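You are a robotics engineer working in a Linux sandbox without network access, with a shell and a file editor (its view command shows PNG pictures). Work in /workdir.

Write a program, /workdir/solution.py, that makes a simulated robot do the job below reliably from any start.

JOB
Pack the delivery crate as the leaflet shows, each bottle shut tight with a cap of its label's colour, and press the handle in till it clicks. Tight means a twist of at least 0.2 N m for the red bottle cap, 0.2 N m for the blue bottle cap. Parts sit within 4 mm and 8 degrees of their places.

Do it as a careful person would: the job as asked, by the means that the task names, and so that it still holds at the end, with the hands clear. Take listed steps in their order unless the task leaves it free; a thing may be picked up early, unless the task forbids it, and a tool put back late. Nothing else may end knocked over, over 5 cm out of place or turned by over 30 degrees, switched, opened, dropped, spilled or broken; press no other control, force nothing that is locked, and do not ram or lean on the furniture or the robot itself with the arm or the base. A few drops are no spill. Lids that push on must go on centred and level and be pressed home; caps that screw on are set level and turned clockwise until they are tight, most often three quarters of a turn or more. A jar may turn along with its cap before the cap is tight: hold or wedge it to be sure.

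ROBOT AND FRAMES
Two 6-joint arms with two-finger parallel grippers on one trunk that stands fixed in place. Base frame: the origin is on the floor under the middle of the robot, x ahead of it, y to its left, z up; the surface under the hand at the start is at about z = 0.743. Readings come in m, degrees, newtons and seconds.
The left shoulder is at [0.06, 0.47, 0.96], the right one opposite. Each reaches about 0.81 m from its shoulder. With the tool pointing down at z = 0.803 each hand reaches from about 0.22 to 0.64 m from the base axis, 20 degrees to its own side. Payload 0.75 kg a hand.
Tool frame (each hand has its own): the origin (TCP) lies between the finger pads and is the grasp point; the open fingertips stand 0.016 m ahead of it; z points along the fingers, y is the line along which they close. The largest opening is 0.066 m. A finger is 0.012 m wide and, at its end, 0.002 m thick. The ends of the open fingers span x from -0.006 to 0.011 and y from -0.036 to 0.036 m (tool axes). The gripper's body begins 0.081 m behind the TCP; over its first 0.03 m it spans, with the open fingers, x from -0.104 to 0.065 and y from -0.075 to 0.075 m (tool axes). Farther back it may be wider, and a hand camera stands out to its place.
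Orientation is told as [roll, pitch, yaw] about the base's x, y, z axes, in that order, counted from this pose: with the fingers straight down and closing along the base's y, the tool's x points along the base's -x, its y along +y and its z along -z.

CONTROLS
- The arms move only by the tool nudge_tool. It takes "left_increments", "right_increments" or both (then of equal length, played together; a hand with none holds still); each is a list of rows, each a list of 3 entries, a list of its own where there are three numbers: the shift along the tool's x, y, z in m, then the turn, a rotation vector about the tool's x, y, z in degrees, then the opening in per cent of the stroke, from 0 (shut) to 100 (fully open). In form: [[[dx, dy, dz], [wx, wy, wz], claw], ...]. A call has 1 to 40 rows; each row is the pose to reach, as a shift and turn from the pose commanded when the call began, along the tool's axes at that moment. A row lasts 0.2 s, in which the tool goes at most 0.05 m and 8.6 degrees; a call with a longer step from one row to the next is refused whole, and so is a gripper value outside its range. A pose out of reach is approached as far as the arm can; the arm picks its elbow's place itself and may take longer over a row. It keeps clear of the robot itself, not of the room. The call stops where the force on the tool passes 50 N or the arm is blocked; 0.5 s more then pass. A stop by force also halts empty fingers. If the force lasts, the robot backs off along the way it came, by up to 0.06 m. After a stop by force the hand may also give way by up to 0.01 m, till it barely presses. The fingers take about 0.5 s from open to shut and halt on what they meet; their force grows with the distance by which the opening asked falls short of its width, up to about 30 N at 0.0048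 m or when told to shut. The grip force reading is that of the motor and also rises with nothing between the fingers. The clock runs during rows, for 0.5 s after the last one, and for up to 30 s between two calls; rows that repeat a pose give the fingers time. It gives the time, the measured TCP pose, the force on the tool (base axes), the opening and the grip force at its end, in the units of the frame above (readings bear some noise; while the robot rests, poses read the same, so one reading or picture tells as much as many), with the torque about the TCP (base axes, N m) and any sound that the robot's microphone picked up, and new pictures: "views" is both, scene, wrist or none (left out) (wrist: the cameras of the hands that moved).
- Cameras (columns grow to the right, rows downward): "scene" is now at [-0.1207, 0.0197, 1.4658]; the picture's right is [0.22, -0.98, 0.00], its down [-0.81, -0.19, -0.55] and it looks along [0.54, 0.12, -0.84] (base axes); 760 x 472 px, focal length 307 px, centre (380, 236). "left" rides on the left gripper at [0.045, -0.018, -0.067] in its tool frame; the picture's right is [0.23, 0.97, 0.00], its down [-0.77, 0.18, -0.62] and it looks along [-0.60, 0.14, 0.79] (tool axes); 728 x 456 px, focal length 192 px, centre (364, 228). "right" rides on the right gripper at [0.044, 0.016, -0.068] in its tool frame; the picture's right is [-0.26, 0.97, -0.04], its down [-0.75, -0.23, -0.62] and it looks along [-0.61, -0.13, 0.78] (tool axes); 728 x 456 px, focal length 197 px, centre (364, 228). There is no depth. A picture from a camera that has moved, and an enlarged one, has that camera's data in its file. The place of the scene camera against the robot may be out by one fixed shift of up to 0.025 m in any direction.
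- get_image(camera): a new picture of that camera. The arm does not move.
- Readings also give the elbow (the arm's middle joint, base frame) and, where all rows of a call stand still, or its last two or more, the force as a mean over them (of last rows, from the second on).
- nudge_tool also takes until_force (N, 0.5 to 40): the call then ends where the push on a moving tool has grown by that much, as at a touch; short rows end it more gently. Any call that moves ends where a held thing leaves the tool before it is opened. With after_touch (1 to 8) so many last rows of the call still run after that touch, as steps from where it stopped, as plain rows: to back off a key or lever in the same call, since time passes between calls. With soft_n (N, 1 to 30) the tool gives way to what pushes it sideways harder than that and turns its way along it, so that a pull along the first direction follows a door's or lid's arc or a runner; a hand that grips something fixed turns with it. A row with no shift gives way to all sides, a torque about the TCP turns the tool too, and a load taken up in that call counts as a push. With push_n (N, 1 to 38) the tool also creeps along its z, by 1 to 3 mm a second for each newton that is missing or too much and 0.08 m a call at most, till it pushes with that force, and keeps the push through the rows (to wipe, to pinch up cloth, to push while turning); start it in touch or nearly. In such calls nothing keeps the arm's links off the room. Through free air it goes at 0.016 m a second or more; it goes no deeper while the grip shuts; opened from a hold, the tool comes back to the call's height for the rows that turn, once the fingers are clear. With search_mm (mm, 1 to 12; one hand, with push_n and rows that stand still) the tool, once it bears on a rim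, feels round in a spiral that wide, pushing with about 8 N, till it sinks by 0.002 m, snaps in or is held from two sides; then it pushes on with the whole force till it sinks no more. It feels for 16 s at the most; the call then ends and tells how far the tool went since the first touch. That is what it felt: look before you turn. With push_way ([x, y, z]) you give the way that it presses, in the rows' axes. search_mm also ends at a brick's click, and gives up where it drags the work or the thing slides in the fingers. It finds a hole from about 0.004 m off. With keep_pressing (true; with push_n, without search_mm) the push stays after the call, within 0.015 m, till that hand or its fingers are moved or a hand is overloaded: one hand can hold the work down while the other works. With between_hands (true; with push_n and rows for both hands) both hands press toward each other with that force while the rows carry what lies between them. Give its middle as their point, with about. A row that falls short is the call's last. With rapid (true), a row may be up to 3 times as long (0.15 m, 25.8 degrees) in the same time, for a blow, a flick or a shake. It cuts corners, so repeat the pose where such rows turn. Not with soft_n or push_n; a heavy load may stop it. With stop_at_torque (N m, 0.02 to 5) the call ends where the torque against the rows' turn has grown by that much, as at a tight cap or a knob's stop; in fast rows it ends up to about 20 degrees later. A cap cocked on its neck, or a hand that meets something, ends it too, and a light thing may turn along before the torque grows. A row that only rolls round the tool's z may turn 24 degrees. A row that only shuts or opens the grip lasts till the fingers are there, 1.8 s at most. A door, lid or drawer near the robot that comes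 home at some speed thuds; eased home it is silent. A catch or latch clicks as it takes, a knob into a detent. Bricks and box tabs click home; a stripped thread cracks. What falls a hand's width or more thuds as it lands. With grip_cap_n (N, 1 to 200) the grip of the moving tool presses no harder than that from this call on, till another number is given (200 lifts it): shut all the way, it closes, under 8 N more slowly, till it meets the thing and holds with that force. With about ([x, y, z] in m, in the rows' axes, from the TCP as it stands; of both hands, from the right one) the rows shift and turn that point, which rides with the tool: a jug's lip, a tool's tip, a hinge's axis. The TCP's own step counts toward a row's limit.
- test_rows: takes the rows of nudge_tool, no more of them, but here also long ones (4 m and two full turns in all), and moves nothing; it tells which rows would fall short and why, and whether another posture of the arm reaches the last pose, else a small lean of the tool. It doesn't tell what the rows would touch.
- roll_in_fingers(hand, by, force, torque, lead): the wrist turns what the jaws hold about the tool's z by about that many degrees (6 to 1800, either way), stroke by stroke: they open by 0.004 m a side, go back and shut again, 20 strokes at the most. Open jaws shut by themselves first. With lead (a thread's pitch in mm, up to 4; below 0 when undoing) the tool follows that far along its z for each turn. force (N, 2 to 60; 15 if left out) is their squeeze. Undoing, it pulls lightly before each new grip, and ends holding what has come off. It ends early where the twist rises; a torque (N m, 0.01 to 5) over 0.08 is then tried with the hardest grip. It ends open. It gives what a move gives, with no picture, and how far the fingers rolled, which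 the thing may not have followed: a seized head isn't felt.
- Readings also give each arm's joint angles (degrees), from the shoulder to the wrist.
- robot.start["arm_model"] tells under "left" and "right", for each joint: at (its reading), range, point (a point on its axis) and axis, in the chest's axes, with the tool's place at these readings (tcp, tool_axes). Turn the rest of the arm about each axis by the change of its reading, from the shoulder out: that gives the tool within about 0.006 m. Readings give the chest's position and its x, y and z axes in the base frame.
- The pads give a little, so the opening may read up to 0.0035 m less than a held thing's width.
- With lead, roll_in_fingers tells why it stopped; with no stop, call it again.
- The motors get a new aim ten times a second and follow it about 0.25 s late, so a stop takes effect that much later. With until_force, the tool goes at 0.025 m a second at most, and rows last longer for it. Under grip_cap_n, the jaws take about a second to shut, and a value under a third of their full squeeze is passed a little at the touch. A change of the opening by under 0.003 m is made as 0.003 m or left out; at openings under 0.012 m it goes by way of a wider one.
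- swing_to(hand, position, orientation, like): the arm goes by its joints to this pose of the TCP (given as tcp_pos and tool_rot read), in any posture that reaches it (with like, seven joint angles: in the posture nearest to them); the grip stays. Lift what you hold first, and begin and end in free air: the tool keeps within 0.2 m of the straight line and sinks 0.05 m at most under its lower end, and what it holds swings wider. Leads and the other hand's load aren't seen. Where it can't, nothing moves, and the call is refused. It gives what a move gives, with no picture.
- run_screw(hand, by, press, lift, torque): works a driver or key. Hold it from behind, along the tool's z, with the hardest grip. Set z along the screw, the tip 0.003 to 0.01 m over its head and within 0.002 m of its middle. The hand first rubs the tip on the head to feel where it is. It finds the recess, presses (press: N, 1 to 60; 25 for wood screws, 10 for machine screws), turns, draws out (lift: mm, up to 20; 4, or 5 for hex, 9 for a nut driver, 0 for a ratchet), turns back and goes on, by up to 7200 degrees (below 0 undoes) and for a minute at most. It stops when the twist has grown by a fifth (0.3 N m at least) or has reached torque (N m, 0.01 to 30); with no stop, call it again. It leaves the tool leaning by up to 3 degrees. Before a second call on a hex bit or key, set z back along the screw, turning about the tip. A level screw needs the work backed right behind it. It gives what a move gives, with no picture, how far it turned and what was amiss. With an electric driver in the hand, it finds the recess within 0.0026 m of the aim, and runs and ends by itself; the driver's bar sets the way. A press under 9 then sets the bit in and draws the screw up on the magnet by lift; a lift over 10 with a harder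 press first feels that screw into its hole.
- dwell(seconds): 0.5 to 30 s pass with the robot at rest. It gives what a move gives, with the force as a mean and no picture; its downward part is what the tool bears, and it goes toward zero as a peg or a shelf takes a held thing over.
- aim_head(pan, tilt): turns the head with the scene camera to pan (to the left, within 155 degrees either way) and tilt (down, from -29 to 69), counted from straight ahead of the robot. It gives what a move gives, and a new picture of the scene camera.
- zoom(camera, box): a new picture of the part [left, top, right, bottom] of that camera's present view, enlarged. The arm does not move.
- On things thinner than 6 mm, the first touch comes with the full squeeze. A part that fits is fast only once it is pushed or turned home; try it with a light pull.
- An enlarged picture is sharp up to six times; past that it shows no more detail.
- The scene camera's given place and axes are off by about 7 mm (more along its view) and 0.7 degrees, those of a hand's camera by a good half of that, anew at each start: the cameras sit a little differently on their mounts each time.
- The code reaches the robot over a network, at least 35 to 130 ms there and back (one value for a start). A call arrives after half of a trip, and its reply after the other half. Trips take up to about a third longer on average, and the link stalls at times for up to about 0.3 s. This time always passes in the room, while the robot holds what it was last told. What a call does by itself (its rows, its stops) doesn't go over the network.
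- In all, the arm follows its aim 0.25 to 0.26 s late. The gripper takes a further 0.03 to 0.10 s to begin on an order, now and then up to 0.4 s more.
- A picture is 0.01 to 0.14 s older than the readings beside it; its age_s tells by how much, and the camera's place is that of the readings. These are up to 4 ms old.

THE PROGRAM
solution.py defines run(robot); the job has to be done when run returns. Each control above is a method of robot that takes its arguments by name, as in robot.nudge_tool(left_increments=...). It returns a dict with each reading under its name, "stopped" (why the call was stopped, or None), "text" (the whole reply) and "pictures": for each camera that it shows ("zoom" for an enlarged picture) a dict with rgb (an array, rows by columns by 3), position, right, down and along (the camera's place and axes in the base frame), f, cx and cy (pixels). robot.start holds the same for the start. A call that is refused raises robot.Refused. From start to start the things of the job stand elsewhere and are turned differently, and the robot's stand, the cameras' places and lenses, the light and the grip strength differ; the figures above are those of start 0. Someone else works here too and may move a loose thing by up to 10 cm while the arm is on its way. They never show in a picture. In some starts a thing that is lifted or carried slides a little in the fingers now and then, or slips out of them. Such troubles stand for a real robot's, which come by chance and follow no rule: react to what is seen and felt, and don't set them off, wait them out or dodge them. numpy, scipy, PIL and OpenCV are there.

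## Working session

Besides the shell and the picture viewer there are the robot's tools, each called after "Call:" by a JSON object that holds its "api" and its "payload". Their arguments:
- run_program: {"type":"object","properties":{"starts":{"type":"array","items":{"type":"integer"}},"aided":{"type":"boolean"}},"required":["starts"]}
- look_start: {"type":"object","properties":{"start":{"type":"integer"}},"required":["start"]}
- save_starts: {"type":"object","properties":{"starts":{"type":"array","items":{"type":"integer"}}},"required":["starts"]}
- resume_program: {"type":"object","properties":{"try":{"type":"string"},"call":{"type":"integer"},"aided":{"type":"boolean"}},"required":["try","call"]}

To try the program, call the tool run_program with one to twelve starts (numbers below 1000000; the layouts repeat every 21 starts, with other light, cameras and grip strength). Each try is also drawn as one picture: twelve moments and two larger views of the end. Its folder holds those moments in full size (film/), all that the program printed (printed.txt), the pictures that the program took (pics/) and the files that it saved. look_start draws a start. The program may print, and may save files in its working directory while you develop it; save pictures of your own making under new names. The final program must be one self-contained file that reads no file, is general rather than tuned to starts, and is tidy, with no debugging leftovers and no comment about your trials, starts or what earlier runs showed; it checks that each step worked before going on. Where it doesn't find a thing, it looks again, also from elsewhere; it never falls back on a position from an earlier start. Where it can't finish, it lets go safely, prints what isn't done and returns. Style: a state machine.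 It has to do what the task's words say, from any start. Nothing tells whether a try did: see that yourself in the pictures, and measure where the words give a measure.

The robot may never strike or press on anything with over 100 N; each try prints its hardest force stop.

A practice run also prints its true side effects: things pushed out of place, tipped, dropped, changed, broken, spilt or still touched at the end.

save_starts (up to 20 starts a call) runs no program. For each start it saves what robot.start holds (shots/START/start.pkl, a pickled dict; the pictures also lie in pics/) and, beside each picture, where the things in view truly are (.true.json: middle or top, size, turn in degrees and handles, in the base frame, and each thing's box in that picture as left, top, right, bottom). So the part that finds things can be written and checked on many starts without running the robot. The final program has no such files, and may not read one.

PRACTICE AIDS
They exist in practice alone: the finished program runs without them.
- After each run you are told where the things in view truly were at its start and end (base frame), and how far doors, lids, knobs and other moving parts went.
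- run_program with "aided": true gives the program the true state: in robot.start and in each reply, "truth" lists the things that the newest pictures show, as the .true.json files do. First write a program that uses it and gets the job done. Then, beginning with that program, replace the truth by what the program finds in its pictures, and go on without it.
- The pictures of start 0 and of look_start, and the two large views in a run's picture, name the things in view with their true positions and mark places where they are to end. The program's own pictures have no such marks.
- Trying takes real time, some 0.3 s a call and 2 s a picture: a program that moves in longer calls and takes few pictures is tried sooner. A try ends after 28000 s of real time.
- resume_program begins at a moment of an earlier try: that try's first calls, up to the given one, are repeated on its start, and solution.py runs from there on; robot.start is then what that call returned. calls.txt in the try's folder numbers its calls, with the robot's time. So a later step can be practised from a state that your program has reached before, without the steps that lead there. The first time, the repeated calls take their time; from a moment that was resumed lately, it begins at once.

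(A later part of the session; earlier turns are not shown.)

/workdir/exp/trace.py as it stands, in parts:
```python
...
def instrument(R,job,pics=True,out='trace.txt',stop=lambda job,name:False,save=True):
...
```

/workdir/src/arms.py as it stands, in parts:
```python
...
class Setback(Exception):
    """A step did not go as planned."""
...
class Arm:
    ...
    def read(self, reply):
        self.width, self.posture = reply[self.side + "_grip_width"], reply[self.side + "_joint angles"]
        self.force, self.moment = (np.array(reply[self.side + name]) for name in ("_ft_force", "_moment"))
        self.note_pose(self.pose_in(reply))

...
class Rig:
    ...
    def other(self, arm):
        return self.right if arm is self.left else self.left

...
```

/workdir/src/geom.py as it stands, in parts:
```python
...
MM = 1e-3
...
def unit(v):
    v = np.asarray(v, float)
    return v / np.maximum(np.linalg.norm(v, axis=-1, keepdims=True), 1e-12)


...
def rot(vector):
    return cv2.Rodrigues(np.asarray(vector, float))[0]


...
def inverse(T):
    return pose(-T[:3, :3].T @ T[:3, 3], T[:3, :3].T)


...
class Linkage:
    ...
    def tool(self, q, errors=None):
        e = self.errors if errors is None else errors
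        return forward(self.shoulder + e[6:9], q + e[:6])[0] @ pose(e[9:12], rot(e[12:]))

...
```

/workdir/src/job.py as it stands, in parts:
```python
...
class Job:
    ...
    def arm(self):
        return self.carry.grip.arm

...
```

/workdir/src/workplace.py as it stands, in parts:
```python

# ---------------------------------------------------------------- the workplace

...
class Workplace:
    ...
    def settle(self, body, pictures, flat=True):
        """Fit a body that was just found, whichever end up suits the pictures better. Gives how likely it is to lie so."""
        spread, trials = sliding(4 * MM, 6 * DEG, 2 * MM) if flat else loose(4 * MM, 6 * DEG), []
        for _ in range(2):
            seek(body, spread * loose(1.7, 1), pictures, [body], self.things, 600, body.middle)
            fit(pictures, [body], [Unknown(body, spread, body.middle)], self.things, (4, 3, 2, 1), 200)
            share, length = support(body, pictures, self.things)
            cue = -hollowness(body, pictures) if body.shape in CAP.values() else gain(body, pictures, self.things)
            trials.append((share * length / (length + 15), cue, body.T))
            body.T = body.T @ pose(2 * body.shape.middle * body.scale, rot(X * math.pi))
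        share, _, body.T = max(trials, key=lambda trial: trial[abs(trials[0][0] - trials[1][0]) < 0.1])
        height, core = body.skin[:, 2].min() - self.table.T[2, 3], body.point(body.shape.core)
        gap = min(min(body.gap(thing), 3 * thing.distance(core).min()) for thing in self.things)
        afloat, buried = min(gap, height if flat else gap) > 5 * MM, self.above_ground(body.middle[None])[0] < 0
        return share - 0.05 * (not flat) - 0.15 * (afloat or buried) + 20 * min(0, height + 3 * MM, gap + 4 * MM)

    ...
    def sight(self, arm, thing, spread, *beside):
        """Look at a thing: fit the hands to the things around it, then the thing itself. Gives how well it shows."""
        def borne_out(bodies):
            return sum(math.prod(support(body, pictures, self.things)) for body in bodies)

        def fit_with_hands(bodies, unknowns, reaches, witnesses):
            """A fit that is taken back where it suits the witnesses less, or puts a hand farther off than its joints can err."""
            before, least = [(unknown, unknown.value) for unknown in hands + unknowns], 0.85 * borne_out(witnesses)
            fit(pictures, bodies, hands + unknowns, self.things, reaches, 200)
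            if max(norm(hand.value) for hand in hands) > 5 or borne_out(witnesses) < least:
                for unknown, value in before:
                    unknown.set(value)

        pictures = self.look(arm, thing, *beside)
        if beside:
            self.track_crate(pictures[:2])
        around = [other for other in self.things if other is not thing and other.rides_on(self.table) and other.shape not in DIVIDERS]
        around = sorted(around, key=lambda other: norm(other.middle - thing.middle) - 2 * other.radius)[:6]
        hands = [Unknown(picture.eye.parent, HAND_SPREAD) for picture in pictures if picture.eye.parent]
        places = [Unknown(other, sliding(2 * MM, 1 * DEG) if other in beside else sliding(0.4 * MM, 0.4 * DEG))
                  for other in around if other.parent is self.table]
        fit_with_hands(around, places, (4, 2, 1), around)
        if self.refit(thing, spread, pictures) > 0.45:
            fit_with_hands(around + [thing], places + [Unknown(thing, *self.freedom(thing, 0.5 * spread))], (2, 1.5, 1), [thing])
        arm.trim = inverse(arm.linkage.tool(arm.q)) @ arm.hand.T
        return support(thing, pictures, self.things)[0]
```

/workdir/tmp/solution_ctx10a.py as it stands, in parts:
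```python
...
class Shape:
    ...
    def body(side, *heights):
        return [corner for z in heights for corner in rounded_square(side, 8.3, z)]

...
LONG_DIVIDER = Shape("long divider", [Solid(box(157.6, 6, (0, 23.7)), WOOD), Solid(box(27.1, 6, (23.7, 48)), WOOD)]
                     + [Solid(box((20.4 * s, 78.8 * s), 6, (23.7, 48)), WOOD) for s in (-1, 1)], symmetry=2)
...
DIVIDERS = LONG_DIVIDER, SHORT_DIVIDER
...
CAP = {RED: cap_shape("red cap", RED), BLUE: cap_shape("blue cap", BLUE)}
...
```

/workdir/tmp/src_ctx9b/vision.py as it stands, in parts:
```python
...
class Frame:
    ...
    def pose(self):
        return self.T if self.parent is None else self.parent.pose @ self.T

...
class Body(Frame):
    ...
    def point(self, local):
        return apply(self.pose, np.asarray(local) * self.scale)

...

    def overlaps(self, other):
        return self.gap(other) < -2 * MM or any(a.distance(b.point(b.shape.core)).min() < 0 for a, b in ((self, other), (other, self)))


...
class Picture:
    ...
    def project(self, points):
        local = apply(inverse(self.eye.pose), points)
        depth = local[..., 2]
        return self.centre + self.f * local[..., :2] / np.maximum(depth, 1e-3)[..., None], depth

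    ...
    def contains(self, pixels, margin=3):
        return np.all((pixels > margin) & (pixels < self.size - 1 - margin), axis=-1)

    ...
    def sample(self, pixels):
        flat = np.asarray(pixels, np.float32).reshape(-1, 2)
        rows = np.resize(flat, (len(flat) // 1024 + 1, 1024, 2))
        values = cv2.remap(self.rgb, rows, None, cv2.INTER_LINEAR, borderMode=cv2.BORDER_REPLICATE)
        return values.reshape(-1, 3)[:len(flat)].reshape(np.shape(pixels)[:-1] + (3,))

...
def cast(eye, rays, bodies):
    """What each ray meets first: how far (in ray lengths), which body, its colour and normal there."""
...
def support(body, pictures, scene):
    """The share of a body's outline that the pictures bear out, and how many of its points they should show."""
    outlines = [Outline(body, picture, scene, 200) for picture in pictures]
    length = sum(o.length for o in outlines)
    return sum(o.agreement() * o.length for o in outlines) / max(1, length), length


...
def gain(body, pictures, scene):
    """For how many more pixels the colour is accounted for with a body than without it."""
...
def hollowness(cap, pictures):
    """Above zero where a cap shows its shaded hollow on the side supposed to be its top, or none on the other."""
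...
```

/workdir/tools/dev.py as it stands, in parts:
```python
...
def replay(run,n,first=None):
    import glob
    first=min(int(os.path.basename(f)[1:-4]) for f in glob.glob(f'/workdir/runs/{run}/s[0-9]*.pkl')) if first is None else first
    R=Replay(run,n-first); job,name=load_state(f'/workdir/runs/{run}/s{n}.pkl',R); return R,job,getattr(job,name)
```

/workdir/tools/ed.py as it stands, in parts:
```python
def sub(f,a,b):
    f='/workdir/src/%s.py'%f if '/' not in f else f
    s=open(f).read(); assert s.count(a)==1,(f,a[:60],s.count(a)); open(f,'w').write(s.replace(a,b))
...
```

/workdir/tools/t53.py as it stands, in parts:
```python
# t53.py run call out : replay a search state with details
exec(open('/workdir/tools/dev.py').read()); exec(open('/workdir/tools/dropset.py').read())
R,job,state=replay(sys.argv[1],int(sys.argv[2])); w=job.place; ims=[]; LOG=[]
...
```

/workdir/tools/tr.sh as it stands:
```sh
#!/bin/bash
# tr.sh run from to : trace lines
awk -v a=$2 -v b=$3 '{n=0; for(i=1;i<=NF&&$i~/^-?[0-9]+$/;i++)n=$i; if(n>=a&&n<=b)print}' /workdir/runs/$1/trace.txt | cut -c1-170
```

```bash
cd /workdir && cat > tmp/edit.py <<'E'
from ed import *
sub('vision','''    def overlaps(self, other):''','''    def turn_over(self):
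        self.T = self.T @ pose(2 * self.shape.middle * self.scale, rot(X * math.pi))

    def overlaps(self, other):''')
open('/workdir/src/vision.py','a').write('''

def notchedness(divider, pictures, scene):
    """Above zero where a divider's face is broken in the half that is supposed to have the notches, and whole in the other."""
    votes, long, others = 0.0, divider.shape is LONG_DIVIDER, [body for body in scene if body is not divider]
    for picture, x, z in itertools.product(pictures, (-17, 17) if long else (0,), (12, 36)):
        eye = picture.eye.pose[:3, 3]
        facing = unit(eye - divider.middle) @ divider.pose[:3, 1]
        points = divider.point(MM * np.array([(x + dx, 3 * np.sign(facing), z + dz) for dz in range(-8, 9, 2) for dx in range(-9, 10)]))
        pixels, depth = picture.project(points)
        shown = picture.contains(pixels) & (depth > 0) & (cast(eye, points - eye, others + picture.robot_parts)[0] > 1)
        lines = picture.sample(pixels).reshape(9, -1, 3)[shown.reshape(9, -1).all(1)]
        if abs(facing) > 0.25 and len(lines) > 2:
            profile = np.log(np.median(lines, axis=0) + 5)
            dip = np.minimum(*(np.abs(profile[4:-4] - side.mean(0)).max(1) for side in (profile[:3], profile[-3:]))).max()
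            votes += (1 if long == (z > 24) else -1) * math.log(np.clip(dip / 0.14, 0.37, 2.7)) * len(lines) / 9
    return votes


def right_way_up(body, pictures, scene):
    """The greater, the better the pictures bear out which end of a body is supposed to be its top."""
    if body.shape in CAP.values():
        return -hollowness(body, pictures)
    return (notchedness if body.shape in DIVIDERS else gain)(body, pictures, scene)
''')
sub('workplace','''            cue = -hollowness(body, pictures) if body.shape in CAP.values() else gain(body, pictures, self.things)
            trials.append((share * length / (length + 15), cue, body.T))
            body.T = body.T @ pose(2 * body.shape.middle * body.scale, rot(X * math.pi))
''','''            trials.append((share * length / (length + 15), right_way_up(body, pictures, self.things), body.T))
            body.turn_over()
''')
sub('workplace','''        arm.trim = inverse(arm.linkage.tool(arm.q)) @ arm.hand.T
        return support(thing, pictures, self.things)[0]
''','''        arm.trim = inverse(arm.linkage.tool(arm.q)) @ arm.hand.T
        share = support(thing, pictures, self.things)[0]
        if share > 0.5 and thing.shape in DIVIDERS and thing.parent is not self.crate and notchedness(thing, pictures, self.things) < -0.9:
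            thing.turn_over()
            raise Setback(f"the {thing.shape.name} is the other way up")
        return share
''')
E
PYTHONPATH=tools python3 tmp/edit.py; tail -n 32 runs/050_start4203/trace.txt | cut -c1-150; cat src/planner.py
```

```text
673 move off [-1.4 0.6 20.6 0 0.7 0.2] F [-6 1 15] w 4.8
677 fit 0.82 ERR [0 -2 3] SD[6.1 0 6.5 0 -8.8 0] off [4.4 1.2 26.8 -0.1 -7.8 0.5]
678 move off [3.2 -1.1 37.7 -0.3 -0.5 -0.3] F [-2 2 0] w 4.8
678 SINK
679 move off [2.7 0.4 26.3 -0.3 -0.2 -0.1] F [-6 5 4] w 4.8
680 move off [0 0.5 21.0 0.2 0.6 0.1] F [-5 2 11] w 4.8
684 fit 0.93 ok SD[0.7 0 3.8 0 -3.5 0] off [0.7 0.4 24.5 0.4 -2.6 -0.2]
685 move off [1.5 -0.8 31.8 0.2 -0.1 -0.1] F [-1 4 1] w 4.8
685 SINK
686 move off [-0.3 0.5 23.0 0.4 0.3 -0.1] F [-6 6 10] w 4.8
690 fit 0.97 ok SD[1.5 0 2.6 0 -2.9 0] off [0.7 0.4 24.9 0.5 -2.2 -0.1]
691 move off [0.4 -0.3 30.4 -0.2 -0.3 0.3] F [-4 4 1] w 4.8
691 SINK
692 move off [-0.3 0.7 23.8 0.2 0.3 0.5] F [-7 4 9] w 4.8
696 fit 0.96 ok SD[1.6 0 1.9 0 -1.7 0] off [0.7 0.8 25.5 0.4 -1.2 0.5]
697 move off [1.2 -1.1 31.2 0.1 -0.1 0] F [4 -6 -3] w 4.8
697 !! SETBACK the short divider does not go home
697 RECOVER
698 shut 4.8
702 fit 0.89 ERR [0 1 -3] SD[-2.8 0 -3.8 -0.1 4.0 0.2] off [-2.2 -0.9 27.4 0.1 4.1 0]
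702 !! SETBACK there is no place to put the short divider down
702 RECOVER
703 shut 4.8
707 fit 0.92 ERR [0 1 -3] off [-2.5 -1.1 27.0 -0.1 4.5 0.1]
707 !! SETBACK there is no place to put the short divider down
707 RECOVER
708 shut 4.8
712 fit 0.90 ERR [0 1 -3] off [-2.7 -1.1 27.4 -0.1 3.8 -0.1]
712 !! SETBACK there is no place to put the short divider down
713 move off [-2.5 -1.7 26.6 -0.2 3.7 -0.2] F [3 -5 -2] w 4.8
716 REPORT
716 !! end 1186s cpu 196s 361 MB undone 13


# ---------------------------------------------------------------- planning

@dataclass
class Pinch:
    """Where the pads may take a shape (mm): the point between them, the way they close, the width there, and what speaks against it.

    They may come askew by some degrees; then the thing turns as they close."""
    point: tuple
    way: np.ndarray
    width: float
    cost: float = 0.0
    bite: float = 7.0
    skew: float = 0.0


def around(point, diameter, cost=0.0):
    return [Pinch(point, rot(Z * angle * DEG) @ X, diameter, cost) for angle in range(0, 180, 15)]


BY_THE_EDGES = [Pinch((x, 0, 24), Z, 48, 4 - bite / 4, bite) for x in (-42, -9, 9, 42) for bite in (-0.5, 1.5, 5)]
BY_THE_BELLY = [Pinch((0, 0, z), way, 53.7, 2.5, 4) for z in (48, 68) for way in (X, Y)]
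PINCHES = {LONG_DIVIDER: [Pinch((x, 0, z), Y, 6, abs(x) / 80 + (z > 35)) for x in (0, -38, 38) for z in (35, 42)] + BY_THE_EDGES,
           SHORT_DIVIDER: [Pinch((x, 0, z), Y, 6, abs(x) / 80 + (z > 35)) for x in (-24, 24, -36, 36) for z in (35, 42)] + BY_THE_EDGES,
           ICE_PACK: [Pinch((x, 0, z), Y, 25.6, abs(skew) / 10 + abs(x) / 12, skew=skew)
                      for x, z in ((0, 73), (-12, 76), (12, 76)) for skew in (0, -12, 12, -24, 24, -35, 35)]
           + [Pinch((0, 0, 73), X, 53.6, 0.5 + abs(skew) / 10, skew=skew) for skew in (0, -12, 12)]
           + [Pinch((0, 0, z), way, width, 3, 4) for z in (16, 45) for way, width in ((X, 53.6), (Y, 25.6))],
           HANDLE: [Pinch((0, 0, 161.3), rot(X * lean * DEG) @ Y, 19.7, 0, 14) for lean in range(-30, 31, 15)]
           + [Pinch((x, 0, 161.3), Z, 19.7, 2, 6) for x in (0, -35, 35)] + [Pinch((x, 0, 115), X, 8.5, 2.5, 5) for x in (-91.8, 91.8)],
           CRATE: [Pinch((0, y, 54), Y, 11.4) for y in (-64.2, 64.2)]
           + [Pinch((x, y, 54), X, 11.1) for x in (-81.3, 81.3) for y in (-35, 35)],
           **{shape: around((0, 0, 126), 30) + BY_THE_BELLY for shape in BOTTLE.values()},
           **{shape: around((0, 0, 11), 35.4) + around((0, 0, 5), 35.4, 2) for shape in CAP.values()}}
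REACH, STANDOFF, CAP_OPENING = 0.598, 0.05, 0.05
COMMON_GROUND, MEETING_POINT = (0.35, 0.0), np.array([0.30, 0.0, 1.02])


@dataclass(eq=False)
class Grip:
    """A hand's pose in a thing's frame: T as it takes the thing, and held from then on."""
    arm: Arm
    T: np.ndarray
    held: np.ndarray
    width: float
    cost: float
    opening: float = STROKE


@dataclass
class Carry:
    """A thing, its grip and the frame that it is brought to; there the other hand may take it over."""
    thing: Body
    grip: Grip
    goal: Frame
    cost: float
    onward: object = None


def pinch_point(thing):
    return np.multiply(PINCHES[thing.shape][0].point, MM)


def strain(arm, poses, *rises):
    """What it costs an arm to hold these poses, and so much above them; without bound where it cannot."""
    worst = 0
    for rise in rises:
        q = arm.joints(pose(Z * rise) @ poses)
        room = np.minimum(q - JOINT_LOW, JOINT_HIGH - q)
        cost = np.exp(-np.abs(room) / (12 * DEG)).sum(-1) + 0.2 * q[..., 3] ** 2 + 0.03 * q[..., 5] ** 2
        worst = np.maximum(worst, np.where(room.min(-1) > 0, cost, np.inf))
    return worst + 1.5 * (1 + poses[..., 2, 2])


def backed_off(T, distance):
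    return T @ pose(-Z * distance)


def crowding(gap):
    return math.inf if gap < 0.5 * MM else 1.5 * math.exp(-gap / (4 * MM))


def fits_around(thing, grip):
    """Whether the open hand has room for the thing."""
    hand = grip.arm.gripper(Frame(grip.T, thing), STROKE)
    return grip.width < STROKE - 6 * MM and min(thing.gap(part) for part in hand) > 1 * MM


def can_meet(givers, takers):
    """For each pair of grips, whether one hand may take over from the other: the wrists apart, and the fingers apart or crosswise."""
    A, B = (np.array([grip.held for grip in grips]).reshape(-1, 4, 4) for grips in (givers, takers))
    wrists, tips = (np.linalg.norm((A @ (0, 0, z, 1))[:, None] - B @ (0, 0, z, 1), axis=-1) for z in (-0.1, 0.01))
    two_arms = np.not_equal.outer(*([grip.arm.side == "left" for grip in grips] for grips in (givers, takers)))
    return two_arms & (wrists > 0.14) & ((tips > 0.024) | (wrists > 0.2) & (np.abs(A[..., 1] @ B[..., 1].T) < 0.2))


def cheapest(bounds, checked):
    """Check the entries of a table of least costs in their order, for a while; gives the best carry that the checks yield."""
    best, patience = None, 400
    for index in zip(*np.unravel_index(np.argsort(bounds, axis=None), bounds.shape)):
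        if bounds[index] >= (best.cost if best else math.inf) or patience < 0:
            break
        carry = checked(bounds[index], *index)
        if carry:
            patience -= 8 if best else 1
            best = carry if carry.cost < (best.cost if best else math.inf) else best
    return best


class Planner:
    """Chooses arms, grips and ways through the air."""

    def __init__(self, place):
        self.place, self.failed = place, []

    def grips_for(self, thing):
        grips, angles = [], range(0, 360, 5 if thing.shape in CAP.values() else 10)
        for pinch, sign, angle in itertools.product(PINCHES[thing.shape], (-1, 1), angles):
            way = sign * pinch.way
            along = rot(way * angle * DEG) @ (X if abs(way[2]) > 0.1 else Z)
            hand = pose(rotation=np.c_[np.cross(way, along), way, along]) @ pose(pinch.bite * MM * Z - TIP)
            T, held = (upright(*np.multiply(pinch.point, MM * thing.scale), skew) @ hand for skew in (pinch.skew * DEG, 0))
            lever = norm((thing.point(np.multiply(pinch.point, MM)) - thing.middle)[:2])
            cost = pinch.cost + (230 * lever * thing.shape.mass) ** 2
            grips += [Grip(arm, T, held, pinch.width * MM * thing.scale, cost) for arm in self.place.rig.arms]
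        for grip, carry in itertools.product(grips, self.failed):
            grip.cost += 1.5 * (carry.thing.shape is thing.shape and carry.grip.arm is grip.arm and norm(carry.grip.T - grip.T) < 0.4)
        return grips

    def reaching(self, grips, frames, *rises, taking=False):
        """The strain of each grip on a thing in each frame; without bound where the hand would be in the table."""
        costs, places = np.empty((len(grips), len(frames))), np.array([frame.pose for frame in frames]).reshape(-1, 4, 4)
        corners = np.vstack([part.point(part.shape.corners) for part in self.place.rig.left.gripper(Frame(np.eye(4)), 0.03)])
        for arm in self.place.rig.arms:
            rows = [k for k, grip in enumerate(grips) if grip.arm is arm]
            poses = places @ np.array([grips[k].T if taking else grips[k].held for k in rows]).reshape(-1, 1, 4, 4)
            lowest = (poses[..., 2, :3] @ corners[ConvexHull(corners).vertices].T).min(-1) + poses[..., 2, 3]
            costs[rows] = np.where(lowest > self.place.table.T[2, 3], strain(arm, poses, *rises), np.inf)
        return costs

    def within_reach(self, thing, frames, *rises):
        """The grips that reach a thing in some of the frames, and their costs in each."""
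        grips = self.grips_for(thing)
        costs = self.reaching(grips, frames, *rises, taking=thing in frames) + [[grip.cost] for grip in grips]
        rows = np.flatnonzero(np.isfinite(costs).any(1))
        return [grips[k] for k in rows], costs[rows]

    def hand_gap(self, arm, T, opening, obstacles):
        """The gap around an open hand that comes up to T to take or leave a thing."""
        gap = math.inf
        for distance in (0, 0.02, STANDOFF):
            if gap > 0:
                gap = min(gap, self.place.clearance(arm.gripper(Frame(backed_off(T, distance)), opening), obstacles))
        return gap

    def taking(self, thing, grip, obstacles):
        """The cost of the crowding around a grip; sets the opening to come with."""
        T, best = thing.pose @ grip.T, math.inf
        if fits_around(thing, grip):
            for opening in np.minimum(STROKE, grip.width + np.array([0.024, 0.014, 0.008, 0.036])):
                play = min([(opening - grip.width) / 2] + [thing.gap(part) for part in grip.arm.gripper(Frame(T), opening)[:2]])
                if crowding(play) + 0.1 < best:
                    cost = crowding(play) + crowding(self.hand_gap(grip.arm, T, opening, obstacles))
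                    best, grip.opening = min((best, grip.opening), (cost, opening))
        return best

    def leaving(self, thing, grip, frame):
        return crowding(self.hand_gap(grip.arm, frame.pose @ grip.held, grip.width + 0.008, self.place.obstacles(thing)))

    def free_grips(self, thing, obstacles):
        """Some grips that reach a thing among these obstacles, the easiest first."""
        grips, costs = self.within_reach(thing, [thing], 0, 0.03)
        return (grips[k] for k in np.argsort(costs[:, 0])[:400] if self.taking(thing, grips[k], obstacles) < 1.5)

    def carry(self, thing, goals, drop, extra_costs=0.0):
        """The best way to bring a thing plumb down by drop into one of the goal frames, or None."""
        grips, costs = self.within_reach(thing, [thing], 0, 0.03)
        taking = functools.cache(lambda g: self.taking(thing, grips[g], self.place.obstacles(thing)))

        def checked(cost, g, k):
            return taking(g) < math.inf and Carry(thing, grips[g], goals[k], cost + taking(g) + self.leaving(thing, grips[g], goals[k]))

        return cheapest(costs + self.reaching(grips, goals, 0, drop) + extra_costs, checked)

    def meeting_spots(self, thing):
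        """Frames for a thing in the air between the arms, over the table; and their tolls."""
        point = MEETING_POINT + X * max(0, 0.09 - self.place.inside_edge(MEETING_POINT))
        spots = [Body(thing.shape, pose(point, R) @ pose(-thing.shape.middle * thing.scale), scale=thing.scale)
                 for R in Rotation.random(600, random_state=0).as_matrix()]
        return spots, np.array([crowding(self.place.clearance([spot], self.place.obstacles(thing), 0.03) - 0.012) for spot in spots])

    def relay(self, thing, goals, drop, handovers, holder=None):
        """The best way to one of the goals with a change of grip on the table, or with one or two from hand to hand; or None."""
        def changes(givers, takers):
            there, onward = (0.4 * self.reaching(grips, spots, 0) if handovers else self.reaching(grips, spots, 0, 0.03)
                             for grips in (givers, takers))
            least = np.array([(row + tolls + onward).min(1, initial=math.inf) for row in there]).reshape(len(givers), len(takers))
            return there, onward, np.where(can_meet(givers, takers), least, np.inf) if handovers else least

        def checked(_, g, h):
            goal, s = goals[puts[h].argmin()], (there[g] + onward[h] + tolls).argmin()
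            cost = takes[g, 0] + there[g, s] + tolls[s] + onward[h, s] + puts[h].min() + 1
            cost += (0 if holder else taking(g)) + (0 if handovers == 2 else leaving(seconds[h], goal))
            if cost == math.inf:
                return None
            change = leaving(firsts[g], spots[s]) + leaving(seconds[h], spots[s])
            tolls[s] += min(change, 3) / 10
            if not handovers:
                return Carry(thing, firsts[g], spots[s], cost + change)
            seconds[h].opening = min(STROKE, seconds[h].width + 0.024)
            giver = firsts[g].arm.gripper(Frame(firsts[g].held, spots[s]), firsts[g].width + 0.02)
            change += 3 * crowding(self.hand_gap(seconds[h].arm, spots[s].pose @ seconds[h].T, seconds[h].opening, giver) - 6 * MM)
            return fits_around(thing, seconds[h]) and Carry(thing, firsts[g], spots[s], cost + change, Carry(thing, seconds[h], goal, 0))

        spots, tolls = self.meeting_spots(thing) if handovers else self.place.free_spots(thing, pinch_point(thing), COMMON_GROUND)
        firsts, takes = ([holder], np.zeros((1, 1))) if holder else self.within_reach(thing, [thing], 0, 0.03)
        seconds, puts = self.within_reach(thing, goals, 0, drop)
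        if handovers == 2:
            lasts, seconds = seconds, [grip for grip in self.grips_for(thing)[::3] if fits_around(thing, grip)]
            puts = (changes(seconds, lasts)[2] + puts.min(1) + [[grip.cost] for grip in seconds]).min(1, initial=math.inf, keepdims=True)
        taking = functools.cache(lambda g: self.taking(thing, firsts[g], self.place.obstacles(thing)))
        leaving = functools.cache(lambda grip, frame: self.leaving(thing, grip, frame))
        there, onward, least = changes(firsts, seconds)
        carry = cheapest(least + takes + puts.min(1), checked)
        if carry and handovers == 2:
            carry.onward = self.relay(thing, goals, drop, 1, carry.onward.grip)
            return carry.onward and carry
        return carry

    def shift_crate(self, thing):
        """The best way to move the crate a little farther from a thing, or None."""
        crate, spots = self.place.crate, self.place.crate_shifts()
        gains = np.array([spot.gap(thing, 0.3) for spot in spots]) - crate.gap(thing, 0.3)
        return self.carry(crate, spots, 0.02, np.where(gains > 5 * MM, -80 * gains, np.inf))

    def set_aside(self, thing, avoided):
        """The best way to bring a thing onto a free spot away from some bodies, or None."""
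        spots, tolls = self.place.free_spots(thing, pinch_point(thing), np.add(COMMON_GROUND, (0, 0.5 * thing.middle[1])))
        apart = np.array([min(norm((spot.pose[:3, 3] - body.middle)[:2]) - body.radius for body in avoided) for spot in spots])
        return self.carry(thing, spots, 0.02, tolls + 8 * np.exp(-apart / 0.06))

    def make_room(self, thing, movable):
        """A carry that takes away one of the fewest movable things that keep the hands from a thing, or None."""
        options = []
        for grip in self.free_grips(thing, self.place.obstacles(thing, *movable)):
            hands = [Frame(backed_off(thing.pose @ grip.T, distance)) for distance in (0, 0.02, STANDOFF)]
            room = [part for hand in hands for part in grip.arm.gripper(hand, grip.width + 0.014)]
            options.append(([other for other in movable if min(other.gap(part) for part in room) < 5 * MM], room))
        for blockers, room in sorted(options, key=lambda option: len(option[0]))[:8]:
            for other in blockers:
                if carry := self.shift_crate(thing) if other.shape is CRATE else self.set_aside(other, room):
                    return carry
        return None

    def fetch(self, thing):
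        """The best way to bring a thing onto a spot near both arms, or None."""
        spots, tolls = self.place.free_spots(thing, thing.shape.middle, COMMON_GROUND)
        far = [max(norm(apply(spot.pose, thing.shape.middle) - arm.shoulder) for arm in self.place.rig.arms) for spot in spots]
        return self.carry(thing, spots, 0.02, tolls + 50 * np.maximum(0, np.subtract(far, 0.56)))

    def put_back(self, arm):
        """A way to put a held thing down on the table."""
        thing, held = arm.load, inverse(arm.load.T)
        grip = Grip(arm, held, held, arm.width + 3 * MM, 0)
        spots, tolls = self.place.free_spots(thing, pinch_point(thing), np.add(COMMON_GROUND, (0, 0.4 * arm.shoulder[1])))
        carry = cheapest(self.reaching([grip], spots, 0, 0.02)[0] + tolls,
                         lambda cost, k: Carry(thing, grip, spots[k], cost + self.leaving(thing, grip, spots[k])))
        if not carry:
            raise Setback(f"there is no place to put the {thing.shape.name} down")
        return carry

    def stroke(self, cap):
        """An arm, its hand's first pose from a cap's middle and the degrees of a clockwise stroke: as long and as upright as can be."""
        best, point = (math.inf, None), cap.point(pinch_point(cap))
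        for tilt, sign, arm in itertools.product((0, 10, 15, 20, 25, 30, 35, 40, 45), (1, -1), self.place.rig.arms):
            if tilt / 15 + 0.7 >= best[0]:
                break
            turns = np.array([pose(rotation=tool_axes(-heading * DEG, sign * tilt * DEG)) @ pose(-PAD) for heading in range(0, 360, 10)])
            poses, obstacles = pose(point) @ turns, self.place.obstacles(cap, cap.parent)
            costs, rolls = strain(arm, poses, 0, 0.025), arm.joints(poses)[:, 5]
            for k in np.flatnonzero(np.isfinite(costs)):
                costs[k] += crowding(self.place.clearance(arm.gripper(Frame(poses[k]), CAP_OPENING), obstacles) - 3 * MM)
            for first, count in itertools.product(range(36), range(4, 19)):
                rows = (first + np.arange(count + 1)) % 36
                cost = tilt / 15 + 12 / count + costs[rows].max()
                if cost < best[0] and np.abs(np.diff(rolls[rows])).max() < 1:
                    best = cost, arm, turns[first], 10 * count
        if best[1] is None:
            raise Setback(f"no hand can turn the {cap.shape.name}")
        return best[1:]

    def push(self, thing, point, opening):
        """An arm, and the pose in a thing's frame in which its fingertips, astride its x, rest on a point of it."""
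        leans = itertools.product(range(-60, 61, 10), range(-20, 21, 10), (0, math.pi))
        touches = np.array([pose(point, rot(X * aside * DEG) @ tool_axes(heading, tilt * DEG)) @ pose(-TIP)
                            for tilt, aside, heading in leans])
        options = [(cost + 2 * abs(touch[1, 2]), arm, touch) for arm in self.place.rig.arms
                   for cost, touch in zip(strain(arm, thing.pose @ touches, -0.02, 0.02), touches)]
        for cost, arm, touch in sorted(options, key=lambda option: option[0]):
            if cost < math.inf and self.hand_gap(arm, thing.pose @ touch, opening, self.place.obstacles(thing)) > 4 * MM:
                return arm, touch
        raise Setback(f"no hand can press the {thing.shape.name}")

    def gap_at(self, arm, q, obstacles):
        hand = Frame(arm.tool(q))
        movers = arm.gripper(hand, max(arm.width, arm.opening)) + arm.limbs(q)[1:]
        if arm.load:
            movers.append(Body(arm.load.shape, arm.load.T, hand, arm.load.scale))
        return self.place.clearance(movers, obstacles)

    def lift_off(self, arm):
        """Poses that lift a load. One that may be too far out for the shoulder is first drawn in low, where the table can help."""
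        def is_free(T):
            return strain(arm, T, 0) < math.inf and self.gap_at(arm, arm.joints(T), obstacles) >= room

        start, obstacles = shifted(arm.hand.T, 0.01 * Z), self.place.obstacles(arm.load)
        room = min(8 * MM, self.gap_at(arm, arm.joints(start), obstacles))
        poses, inward = [start], unit((arm.shoulder - start[:3, 3]) * (1, 1, 0))
        if room > 2 * MM and arm.torques(arm.q)[1] > EASY_TORQUE:
            for way in (rot(Z * heading * DEG) @ inward for heading in range(-75, 76, 15)):
                poses += itertools.takewhile(is_free, (shifted(start, way * distance * MM) for distance in range(10, 121, 10)))
        best = min(poses, key=lambda T: max(arm.torques(arm.joints(T))[1], EASY_TORQUE) + 2 * norm(T - start))
        return [start, best] * (best is not start) + [shifted(best, 0.015 * Z)]

    def landing(self, arm):
        """The hand's pose, plumb under the present one, in which it or its load first meets something."""
        T, obstacles = arm.hand.T, self.place.obstacles(arm.load)
        while self.gap_at(arm, arm.joints(T), obstacles) > 0:
            T = shifted(T, -2 * MM * Z)
        return T

    def route(self, arm, end):
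        """Joint angles that lead the arm through free air to those of end, with as much room around it as there is."""
        for room, sidestep in ((12, False), (7, False), (12, True), (7, True), (3, False), (3, True)):
            if path := self.route_with(arm, end, room * MM, sidestep):
                return path
        raise Setback(f"the {arm.side} arm has no free way")

    def route_with(self, arm, end, room, sidestep):
        """A route no higher than needed that keeps this room except near its ends, and keeps bottles upright; or None."""
        def rising(q, level, retreat):
            """Corners from q up to a level: plumb as far as the arm reaches, then toward the shoulder."""
            T = arm.tool(q)
            wrist = apply(T, -HAND * Z) - arm.linkage.base
            radius, rise = norm(wrist[:2]), max(0, level - T[2, 3])
            plumb = np.clip(math.sqrt(max(0, REACH ** 2 - radius ** 2)) - wrist[2], 0, rise)
            needed = max(0, radius - math.sqrt(REACH ** 2 - (wrist[2] + rise) ** 2))
            moves = (plumb, 0), (rise, needed), (rise, max(needed, min(retreat, radius - 0.25)))
            return [arm.joints(shifted(T, Z * up - unit(wrist * (1, 1, 0)) * back)) for up, back in moves]

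        obstacles, legs = self.place.obstacles(arm.load) + self.place.rig.other(arm).parts(), {}
        ends = [(arm.tool(q)[:3, 3], self.gap_at(arm, q, obstacles)) for q in (arm.q, end)]
        may_spill = arm.load and arm.load.shape in BOTTLE.values() and lean_of(arm.load.pose) < 12 * DEG

        def is_free(q):
            wanted = min(gap - 4.5 * MM + room / 4 + 0.08 * norm((arm.tool(q)[:3, 3] - point) * (1, 1, 0.1)) for point, gap in ends)
            tipped = may_spill and lean_of(arm.tool(q) @ arm.load.T) > 15 * DEG
            return not tipped and self.gap_at(arm, q, obstacles) >= min(wanted, room)

        def leg(a, b):
            key = tuple(np.r_[a, b].round(4))
            if key not in legs:
                legs[key] = None
                for move in (arm.swing, arm.sweep):
                    steps = move(a, b, 0.012)
                    if steps and all(is_free(q) for k in (2, 0, 1, 3) for q in steps[k::4]):
                        legs[key] = steps[::-3][::-1] + [b]
                        break
            return legs[key]

        def through(first, corners, last):
            corners = [first, *np.clip(corners, JOINT_LOW - 2 * DEG, JOINT_HIGH + 2 * DEG), last]
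            pairs = [(a, b) for a, b in zip(corners, corners[1:]) if np.abs(a - b).max() > 1e-4]
            return all(leg(a, b) for a, b in pairs) and ([q for a, b in pairs for q in leg(a, b)] or [last])

        def in_the_open(q):
            """Joint angles level with q and near it, from which the arm can rise."""
            for distance, heading in itertools.product((0, 0.03, 0.06, 0.1), range(0, 360, 45)):
                aside = arm.joints(shifted(arm.tool(q), rot(Z * heading * DEG) @ X * distance))
                *corners, top = rising(aside, arm.tool(q)[2, 3] + 0.14, 0)
                if through(q, [aside] + corners, top):
                    return aside
            return q

        lowest = min(point[2] for point, _ in ends)
        first, last = (in_the_open(q) if sidestep else q for q in (arm.q, end))
        for retreat, level in itertools.product((0, 0.08, 0.2), np.arange(lowest, max(1.15, lowest + 0.1), 0.02)):
            corners = rising(first, level, retreat) + rising(last, level, retreat)[::-1]
            if path := through(arm.q, [first] * sidestep + corners + [last] * sidestep, end):
                return path
        return None
```

```bash
cd /workdir/tools && cat t53.py | head -20; cat > t83.py <<'E'
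exec(open('/workdir/tools/dev.py').read())
for a in sys.argv[1:]:
    run,n=a.split('@'); R,job,state=replay(run,int(n)); instrument(R,job,pics=False,out=None,save=False)
    try: getattr(job,state.__name__)()
    except (Diverged,Setback) as e: print(repr(e))
E
export OMP_NUM_THREADS=1; (python3 t83.py 050_start4203@81 050_start4207@83 050_start4203@91 050_start4207@155 050_start4207@189 > ../tmp/a.txt 2>&1 & python3 t83.py 050_start4206@128 050_start4208@211 050_start4214@198 > ../tmp/b.txt 2>&1; wait); cat ../tmp/a.txt ../tmp/b.txt; ./tr.sh 050_start4208 288 400
```

```text
# t53.py run call out : replay a search state with details
exec(open('/workdir/tools/dev.py').read()); exec(open('/workdir/tools/dropset.py').read())
R,job,state=replay(sys.argv[1],int(sys.argv[2])); w=job.place; ims=[]; LOG=[]
_s=Workplace.settle; _r=Workplace.rummage
def settle(w,b,p,flat=True): r=_s(w,b,p,flat); LOG.append((r,b,p,flat)); return r
def rummage(w,shape,pics,least):
    LOG.clear(); th=list(w.things); _r(w,shape,pics,least); print(shape.name,[(t['centre'],t['tilt']) for t in R.truth if TRUE_SHAPES.get(t['name']) is shape]); new=w.things; w.things=th
    LOG.sort(key=lambda x:-support(x[1],x[2],th)[0])
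    for r,b,p,flat in LOG[:4]: print('  %.2f flat %d'%(r,flat),(b.middle/MM).round(),'lean %.0f'%(lean_of(b.pose)/DEG),'sup %.2f %d'%support(b,p,th),'room',w.has_room(b),'gap %.1f'%(min(b.gap(t) for t in th)/MM))
    if LOG: b=LOG[0][1]; ims.extend(([crop(p,b,th,h=b.radius*1.2,n=240) for p in LOG[0][2]]*5)[:5])
    w.things=new
Workplace.settle=settle; Workplace.rummage=rummage
try:
    while state.__name__!="approach": state=state()
except (Setback,Diverged) as e: print(repr(e))
sheet(ims,5,'/workdir/tmp/'+sys.argv[3]+'.jpg')
81 SEARCH
88 !! found LD [445.0 171.0 786.0] lean 101 
83 SEARCH
90 !! found LD [535.0 97.0 767.0] lean 0 
91 APPROACH left LD cost 6.2 open 62 tilt 15 36 air
97 !! SETBACK the long divider is the other way up
Setback('the long divider is the other way up')
155 APPROACH left LD cost 4.6 open 42 tilt 10 104 air
163 !! SETBACK the long divider is the other way up
Setback('the long divider is the other way up')
189 ENTER
193 !! SETBACK the long divider is the other way up
Setback('the long divider is the other way up')
128 SEARCH
136 !! found SD [380.0 272.0 750.0] lean 90 
Traceback (most recent call last):
  File "/workdir/tools/t83.py", line 3, in <module>
    run,n=a.split('@'); R,job,state=replay(run,int(n)); instrument(R,job,pics=False,out=None,save=False)
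                                    ~~~~~~^^^^^^^^^^^^
  File "<string>", line 35, in replay
  File "<string>", line 38, in load_state
FileNotFoundError: [Errno 2] No such file or directory: '/workdir/runs/050_start4208/s211.pkl'
288 move err [-2.8 -4.3 -7.3 0.4 0.7 -0.5] F [7 -7 -1] w 26.1
290 !! SETBACK practice drop
290 RECOVER
291 shut 0
295 PLAN
300 !! shifted C [-7.9 0.6 0]
300 !! shifted LD [-7.9 0.7 0]
300 !! shifted SD [-6.8 0.5 0]
300 !! shifted SD [-8.9 0.8 0]
300 SEARCH
307 !! found IP [612.0 160.0 747.0] lean 90 
307 PLAN
310 APPROACH left IP cost 1.8 open 51 tilt 30 30 (0, 30.8, 10)
316 fit 0.93 ok 
316 GRASP
318 shut 26.1
319 move err [-1.0 0.8 -4.6 0.3 0.4 0] F [-1 0 -3] w 26.1
323 fit 0.92 ok IP[0.5 -1.3 0.5 -0.7 -0.5 0.4] 
323 BRING
325 move off [2.0 -0.8 70.9 -0.3 -0.3 0] F [4 -5 -3] w 26.1
325 ENTER
329 fit 0.92 ok IP[-0.4 1.9 0.2 1.4 0.5 -0.3] off [2.3 1.5 71.0 1.1 0.2 -0.4]
330 move off [1.1 -0.7 66.2 0.2 -0.3 0.2] F [-4 5 -2] w 26.1
331 move off [1.2 -1.9 57.4 -0.3 -0.3 0.3] F [-1 0 -1] w 26.1
332 move off [0.4 -1.4 44.4 -0.3 -0.1 -0.1] F [1 -1 0] w 26.1
336 fit 0.97 ok IP[0 -0.6 -1.4 -0.4 0 -0.3] off [0.3 -1.6 43.2 -0.8 -0.1 -0.3]
336 SINK
337 move off [1.4 -0.9 25.8 -0.5 -0.4 -0.2] F [0 -1 0] w 26.1
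338 move off [1.4 -1.2 11.4 -0.5 -0.3 0] F [1 0 0] w 26.1
339 move off [-0.7 0 0.3 -0.4 0 0] F [-1 0 1] w 26.1
340 move off [-1.3 0.9 0.3 0 0.2 -0.2] F [3 -3 5] w 26.1
344 fit 0.97 ok IP[0.3 1.3 -0.1 0.7 -0.2 0.4] off [-0.7 2.3 0.3 0.7 -0.1 0.2]
344 RELEASE
351 fit 0.88 ok IP[-0.4 1.0 -0.2 0 0 0.2] off [-0.4 1.0 0.1 0 0 0.2]
351 PLAN
354 !! SETBACK no hand can bring the ice pack
354 RECOVER
358 PLAN
362 !! SETBACK no hand can bring the ice pack
362 RECOVER
362 PLAN
365 !! SETBACK no hand can bring the ice pack
365 RECOVER
365 PLAN
368 !! SETBACK no hand can bring the ice pack
368 RECOVER
368 PLAN
371 !! SETBACK no hand can bring the ice pack
371 RECOVER
371 PLAN
375 !! SETBACK no hand can bring the ice pack
375 RECOVER
375 PLAN
375 INSPECT
375 REPORT
375 !! end 857s cpu 245s 627 MB undone 10
```

```bash
cd /workdir/tools && ./tr.sh 050_start4208 271 290; cat ../src/arms.py | sed -n '1,175p'
```

```text
271 fit 0.99 ok off [-0.1 0.8 0.6 0 0 0]
271 PLAN
274 APPROACH left IP cost 1.5 open 51 tilt 30 30 (0, 30.8, 10)
276 move err [1.3 4.5 -0.7 -0.3 0.1 0.4] F [-6 2 0] w 51.0
280 fit 0.96 ok 
280 GRASP
282 shut 26.1
283 move err [-1.0 0.7 -7.6 0.3 0.6 0] F [0 1 -5] w 26.1
287 fit 0.89 ok IP[-2.2 -0.4 1.4 -0.3 0.6 -0.1] 
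287 BRING
288 move err [-2.8 -4.3 -7.3 0.4 0.7 -0.5] F [7 -7 -1] w 26.1
290 !! SETBACK practice drop
290 RECOVER


# ---------------------------------------------------------------- the robot

STROKE = 0.066
PAD, TIP = np.array([[2.7, 0, 9], [2.7, 0, 16]]) * MM
JOINT_GIVE = np.array([0, 0.24, 0.272, 0.72, 0.72, 0]) * DEG
JOINT_FRICTION = np.array([0.23, 0.19, 0.27, 0.09, 0.14, 0.2]) * DEG
LOAD_FRICTION = np.array([0, 0.117, 0.112, 0, 0, 0]) * DEG
EASY_TORQUE, SHOULDER_TORQUE = 7.4, 8.2


class Setback(Exception):
    """A step did not go as planned."""


def line_between(A, B, stride, turn=5 * DEG):
    """Poses from A (left out) to B, no more than stride and turn apart."""
    step = step_to(A, B)
    count = math.ceil(max(norm(step[:3]) / stride, norm(step[3:]) / turn, 1))
    return [nudged(A, step * k / count) for k in range(1, count + 1)]


class Arm:
    """One arm: where its hand truly is, and moves that make up for the joints' give and friction."""

    def __init__(self, rig, side, start):
        self.rig, self.side = rig, side
        self.shoulder = np.add(start["chest position"], start["arm_model"][side]["point"][1])
        self.linkage, self.trim = Linkage(self.shoulder), np.eye(4)
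        self.load = self.load_width = self.commanded = None
        self.opening, self.press = STROKE, 0.0
        self.mount = self.told_mount = inverse(self.pose_in(start)) @ camera_pose(start["pictures"][side])
        inward = -np.sign(self.shoulder[1])
        self.home = joints_for(self.shoulder, pose(self.shoulder + (0.28, 0.08 * inward, 0.13), tool_axes(60 * DEG * inward, 42 * DEG)))
        self.read(start)

    def pose_in(self, reply):
        return tool_pose(reply[self.side + "_tcp_pos"], reply[self.side + "_tool_rot"])

    def read(self, reply):
        self.width, self.posture = reply[self.side + "_grip_width"], reply[self.side + "_joint angles"]
        self.force, self.moment = (np.array(reply[self.side + name]) for name in ("_ft_force", "_moment"))
        self.note_pose(self.pose_in(reply))

    def note_pose(self, reading):
        """New frames for the hand and its camera; earlier pictures keep the old ones."""
        self.q = joints_for(self.shoulder, reading)
        self.hand = Frame(self.tool(self.q))
        self.eye = Frame(self.mount, self.hand)
        if self.load:
            self.load.parent = self.hand

    @property
    def twist(self):
        """The torque against a clockwise turn about the upright, as the wrist's last joint feels it."""
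        along = forward(self.shoulder, self.q)[0][:3, 2]
        return self.moment @ along / along[2]

    @property
    def at_home(self):
        return np.abs(self.q - self.home).max() < 3 * DEG

    def tool(self, q):
        return self.linkage.tool(q) @ self.trim

    def joints(self, T):
        return self.linkage.joints(T @ inverse(self.trim))

    def reaches(self, T):
        return norm((self.tool(self.joints(T).clip(*JOINT_STOPS)) - T)[:3, 3]) < 2 * MM

    def gripper(self, hand, width):
        return ([Body(FINGERS[s], pose(Y * s * width / 2), hand) for s in (-1, 1)]
                + [Body(PALM, np.eye(4), hand), Body(LENS_HOUSING, self.mount, hand)])

    def limbs(self, q):
        _, axes, points = forward(self.linkage.base, q + self.linkage.errors[:6])
        ways = unit(points[2:4] - points[1:3])
        return [Body(LIMB, pose(joint, np.c_[np.cross(axes[1], way), axes[1], way])) for joint, way in zip(points[1:3], ways)]

    def parts(self):
        return self.gripper(self.hand, self.width) + self.limbs(self.q)

    def torques(self, q, press=0.0):
        """What the joints bear at q, while the hand presses down with so many newtons."""
        T, axes, points = forward(self.shoulder, q)
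        carried = (self.load.shape.mass * self.load.scale ** 3 if self.load else 0) - press / 9.81
        masses = ((1, 0.50, 0.3 * points[1] + 0.7 * points[2]), (2, 0.46, 0.38 * points[2] + 0.62 * points[3]),
                  (5, 0.47, points[3] + 0.095 * T[:3, 2]), (5, carried, apply(T, PAD)))
        return sum(9.81 * mass * (np.cross(Z, place - points) * axes).sum(1) * (np.arange(6) <= last)
                   for last, mass, place in masses)

    def aim(self, q, ways=0, press=0.0):
        """The pose to command so that joints which move those ways come to rest at q."""
        torque = self.torques(q, press)
        friction = JOINT_FRICTION + LOAD_FRICTION * np.abs(torque)
        return forward(self.shoulder, (q - JOINT_GIVE * torque + friction * ways).clip(*JOINT_STOPS))[0]

    def paced(self, path):
        """The path with more rows where the shoulder lifts near its limit, as it stalls there in haste."""
        for a, b in zip([self.q] + path, path):
            stride = max(0.5, 1.5 * (SHOULDER_TORQUE - self.torques(a)[1])) * DEG
            yield from np.linspace(a, b, 1 + max(1, math.ceil((a[1] - b[1]) / stride)))[1:]

    def relax(self):
        """Command the pose where the arm is, so that it presses on nothing and its command is known."""
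        aim = self.aim(self.q)
        self.rig.call("swing_to", hand=self.side, position=aim[:3, 3].tolist(), orientation=tool_angles(aim).tolist(),
                      like=list(self.posture))
        self.commanded, self.press = aim, 0.0

    def send(self, aims, **options):
        """Command these poses, a row each. Gives the last reply."""
        if self.commanded is None:
            self.relax()
        aims = [T for A, B in zip([self.commanded] + aims, aims) for T in line_between(A, B, 0.048, 8.3 * DEG)]
        for part in np.array_split(np.array(aims), math.ceil(len(aims) / 28)):
            steps = [step_to(np.eye(4), inverse(self.commanded) @ T) for T in part]
            claw = float(np.clip(100 * self.opening / STROKE, 0, 100))
            rows = [[step[:3].round(6).tolist(), (step[3:] / DEG).round(4).tolist(), claw] for step in steps]
            reply = self.rig.call("nudge_tool", **{self.side + "_increments": rows}, **options)
            self.commanded = None if reply["stopped"] else part[-1]
            if reply["stopped"]:
                raise Setback(f"the {self.side} arm was stopped: {reply['stopped']}")
        return reply

    def follow(self, path, press=0.0, **options):
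        """Go through these joint angles, a row each, while the downward push changes to press."""
        aims, ways, turning, path = [], np.zeros(6), self.q, list(self.paced(path))
        for k, q in enumerate(path, 1):
            moved = (np.abs(q - turning) > 0.06 * DEG) | ((q - turning) * ways > 0)
            ways, turning = np.where(moved, np.sign(q - turning), ways), np.where(moved, q, turning)
            aims.append(self.aim(q, ways, self.press + (press - self.press) * k / len(path)))
        self.press = press
        return self.send(aims, **options)

    def glide(self, *poses, speed=0.1, **options):
        """Move the hand along straight lines through these poses."""
        line = [T for A, B in zip((self.hand.T,) + poses, poses) for T in line_between(A, B, 0.2 * speed)]
        return self.follow([self.joints(T) for T in line], **options)

    def hover_at(self, T, speed):
        """Glide to a pose in free air. Where the hand comes to rest well beside it, later moves make up for that."""
        self.glide(T, speed=speed)
        miss = (self.hand.T - T)[:3, 3] * (1, 1, 0)
        self.commanded = shifted(self.commanded, unit(miss) * np.clip(norm(miss) - 1.2 * MM, 0, 2 * MM))

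    def sweep(self, start, end, stride=0.035):
        """Joint angles from start (left out) to end, about a stride of the hand apart."""
        steps = [jacobian(self.shoulder, start + (end - start) * t) @ (end - start) for t in (0, 0.5, 1)]
        count = math.ceil(max(max(norm(step[:3]), 0.33 * norm(step[3:])) for step in steps) / stride + 1e-6)
        return [start + (end - start) * k / count for k in range(1, count + 1)]

    def swing(self, start, end, stride=0.035):
        """Like sweep, but the wrist rises plumb and the hand turns about the upright; None where the joints cannot."""
        A, B = self.tool(start), self.tool(end)
        wrists = [apply(T, -HAND * Z) - self.shoulder for T in (A, B)]
        first, last = (np.array([math.hypot(x, y), math.atan2(y, x), z]) for x, y, z in wrists)
        _, _, z, w = Rotation.from_matrix(B[:3, :3] @ A[:3, :3].T).as_quat()
        rough = (end - start) @ (1, 0, 0, 0, 0, -1)
        turn = rough + wrap(2 * math.atan2(z, w) - rough)
        tip = rotvec(rot(-Z * turn) @ B[:3, :3] @ A[:3, :3].T)
        poses = []
        for share in np.linspace(0, 1, len(self.sweep(start, end, stride)) + 1):
            radius, heading, height = first + (last - first) * share
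            R = rot(Z * turn * share) @ rot(tip * share) @ A[:3, :3]
            poses.append(pose(self.shoulder + rot(Z * heading) @ (radius, 0, height) + R[:, 2] * HAND, R))
        path = self.joints(np.array(poses))
        within = np.all((path > JOINT_LOW - 4 * DEG) & (path < JOINT_HIGH + 4 * DEG))
        return list(path[1:]) if within and np.abs(np.diff(path, axis=0)).max() < 12 * stride else None

    def set_jaws(self, opening):
        self.opening = opening
        if self.commanded is None:
```

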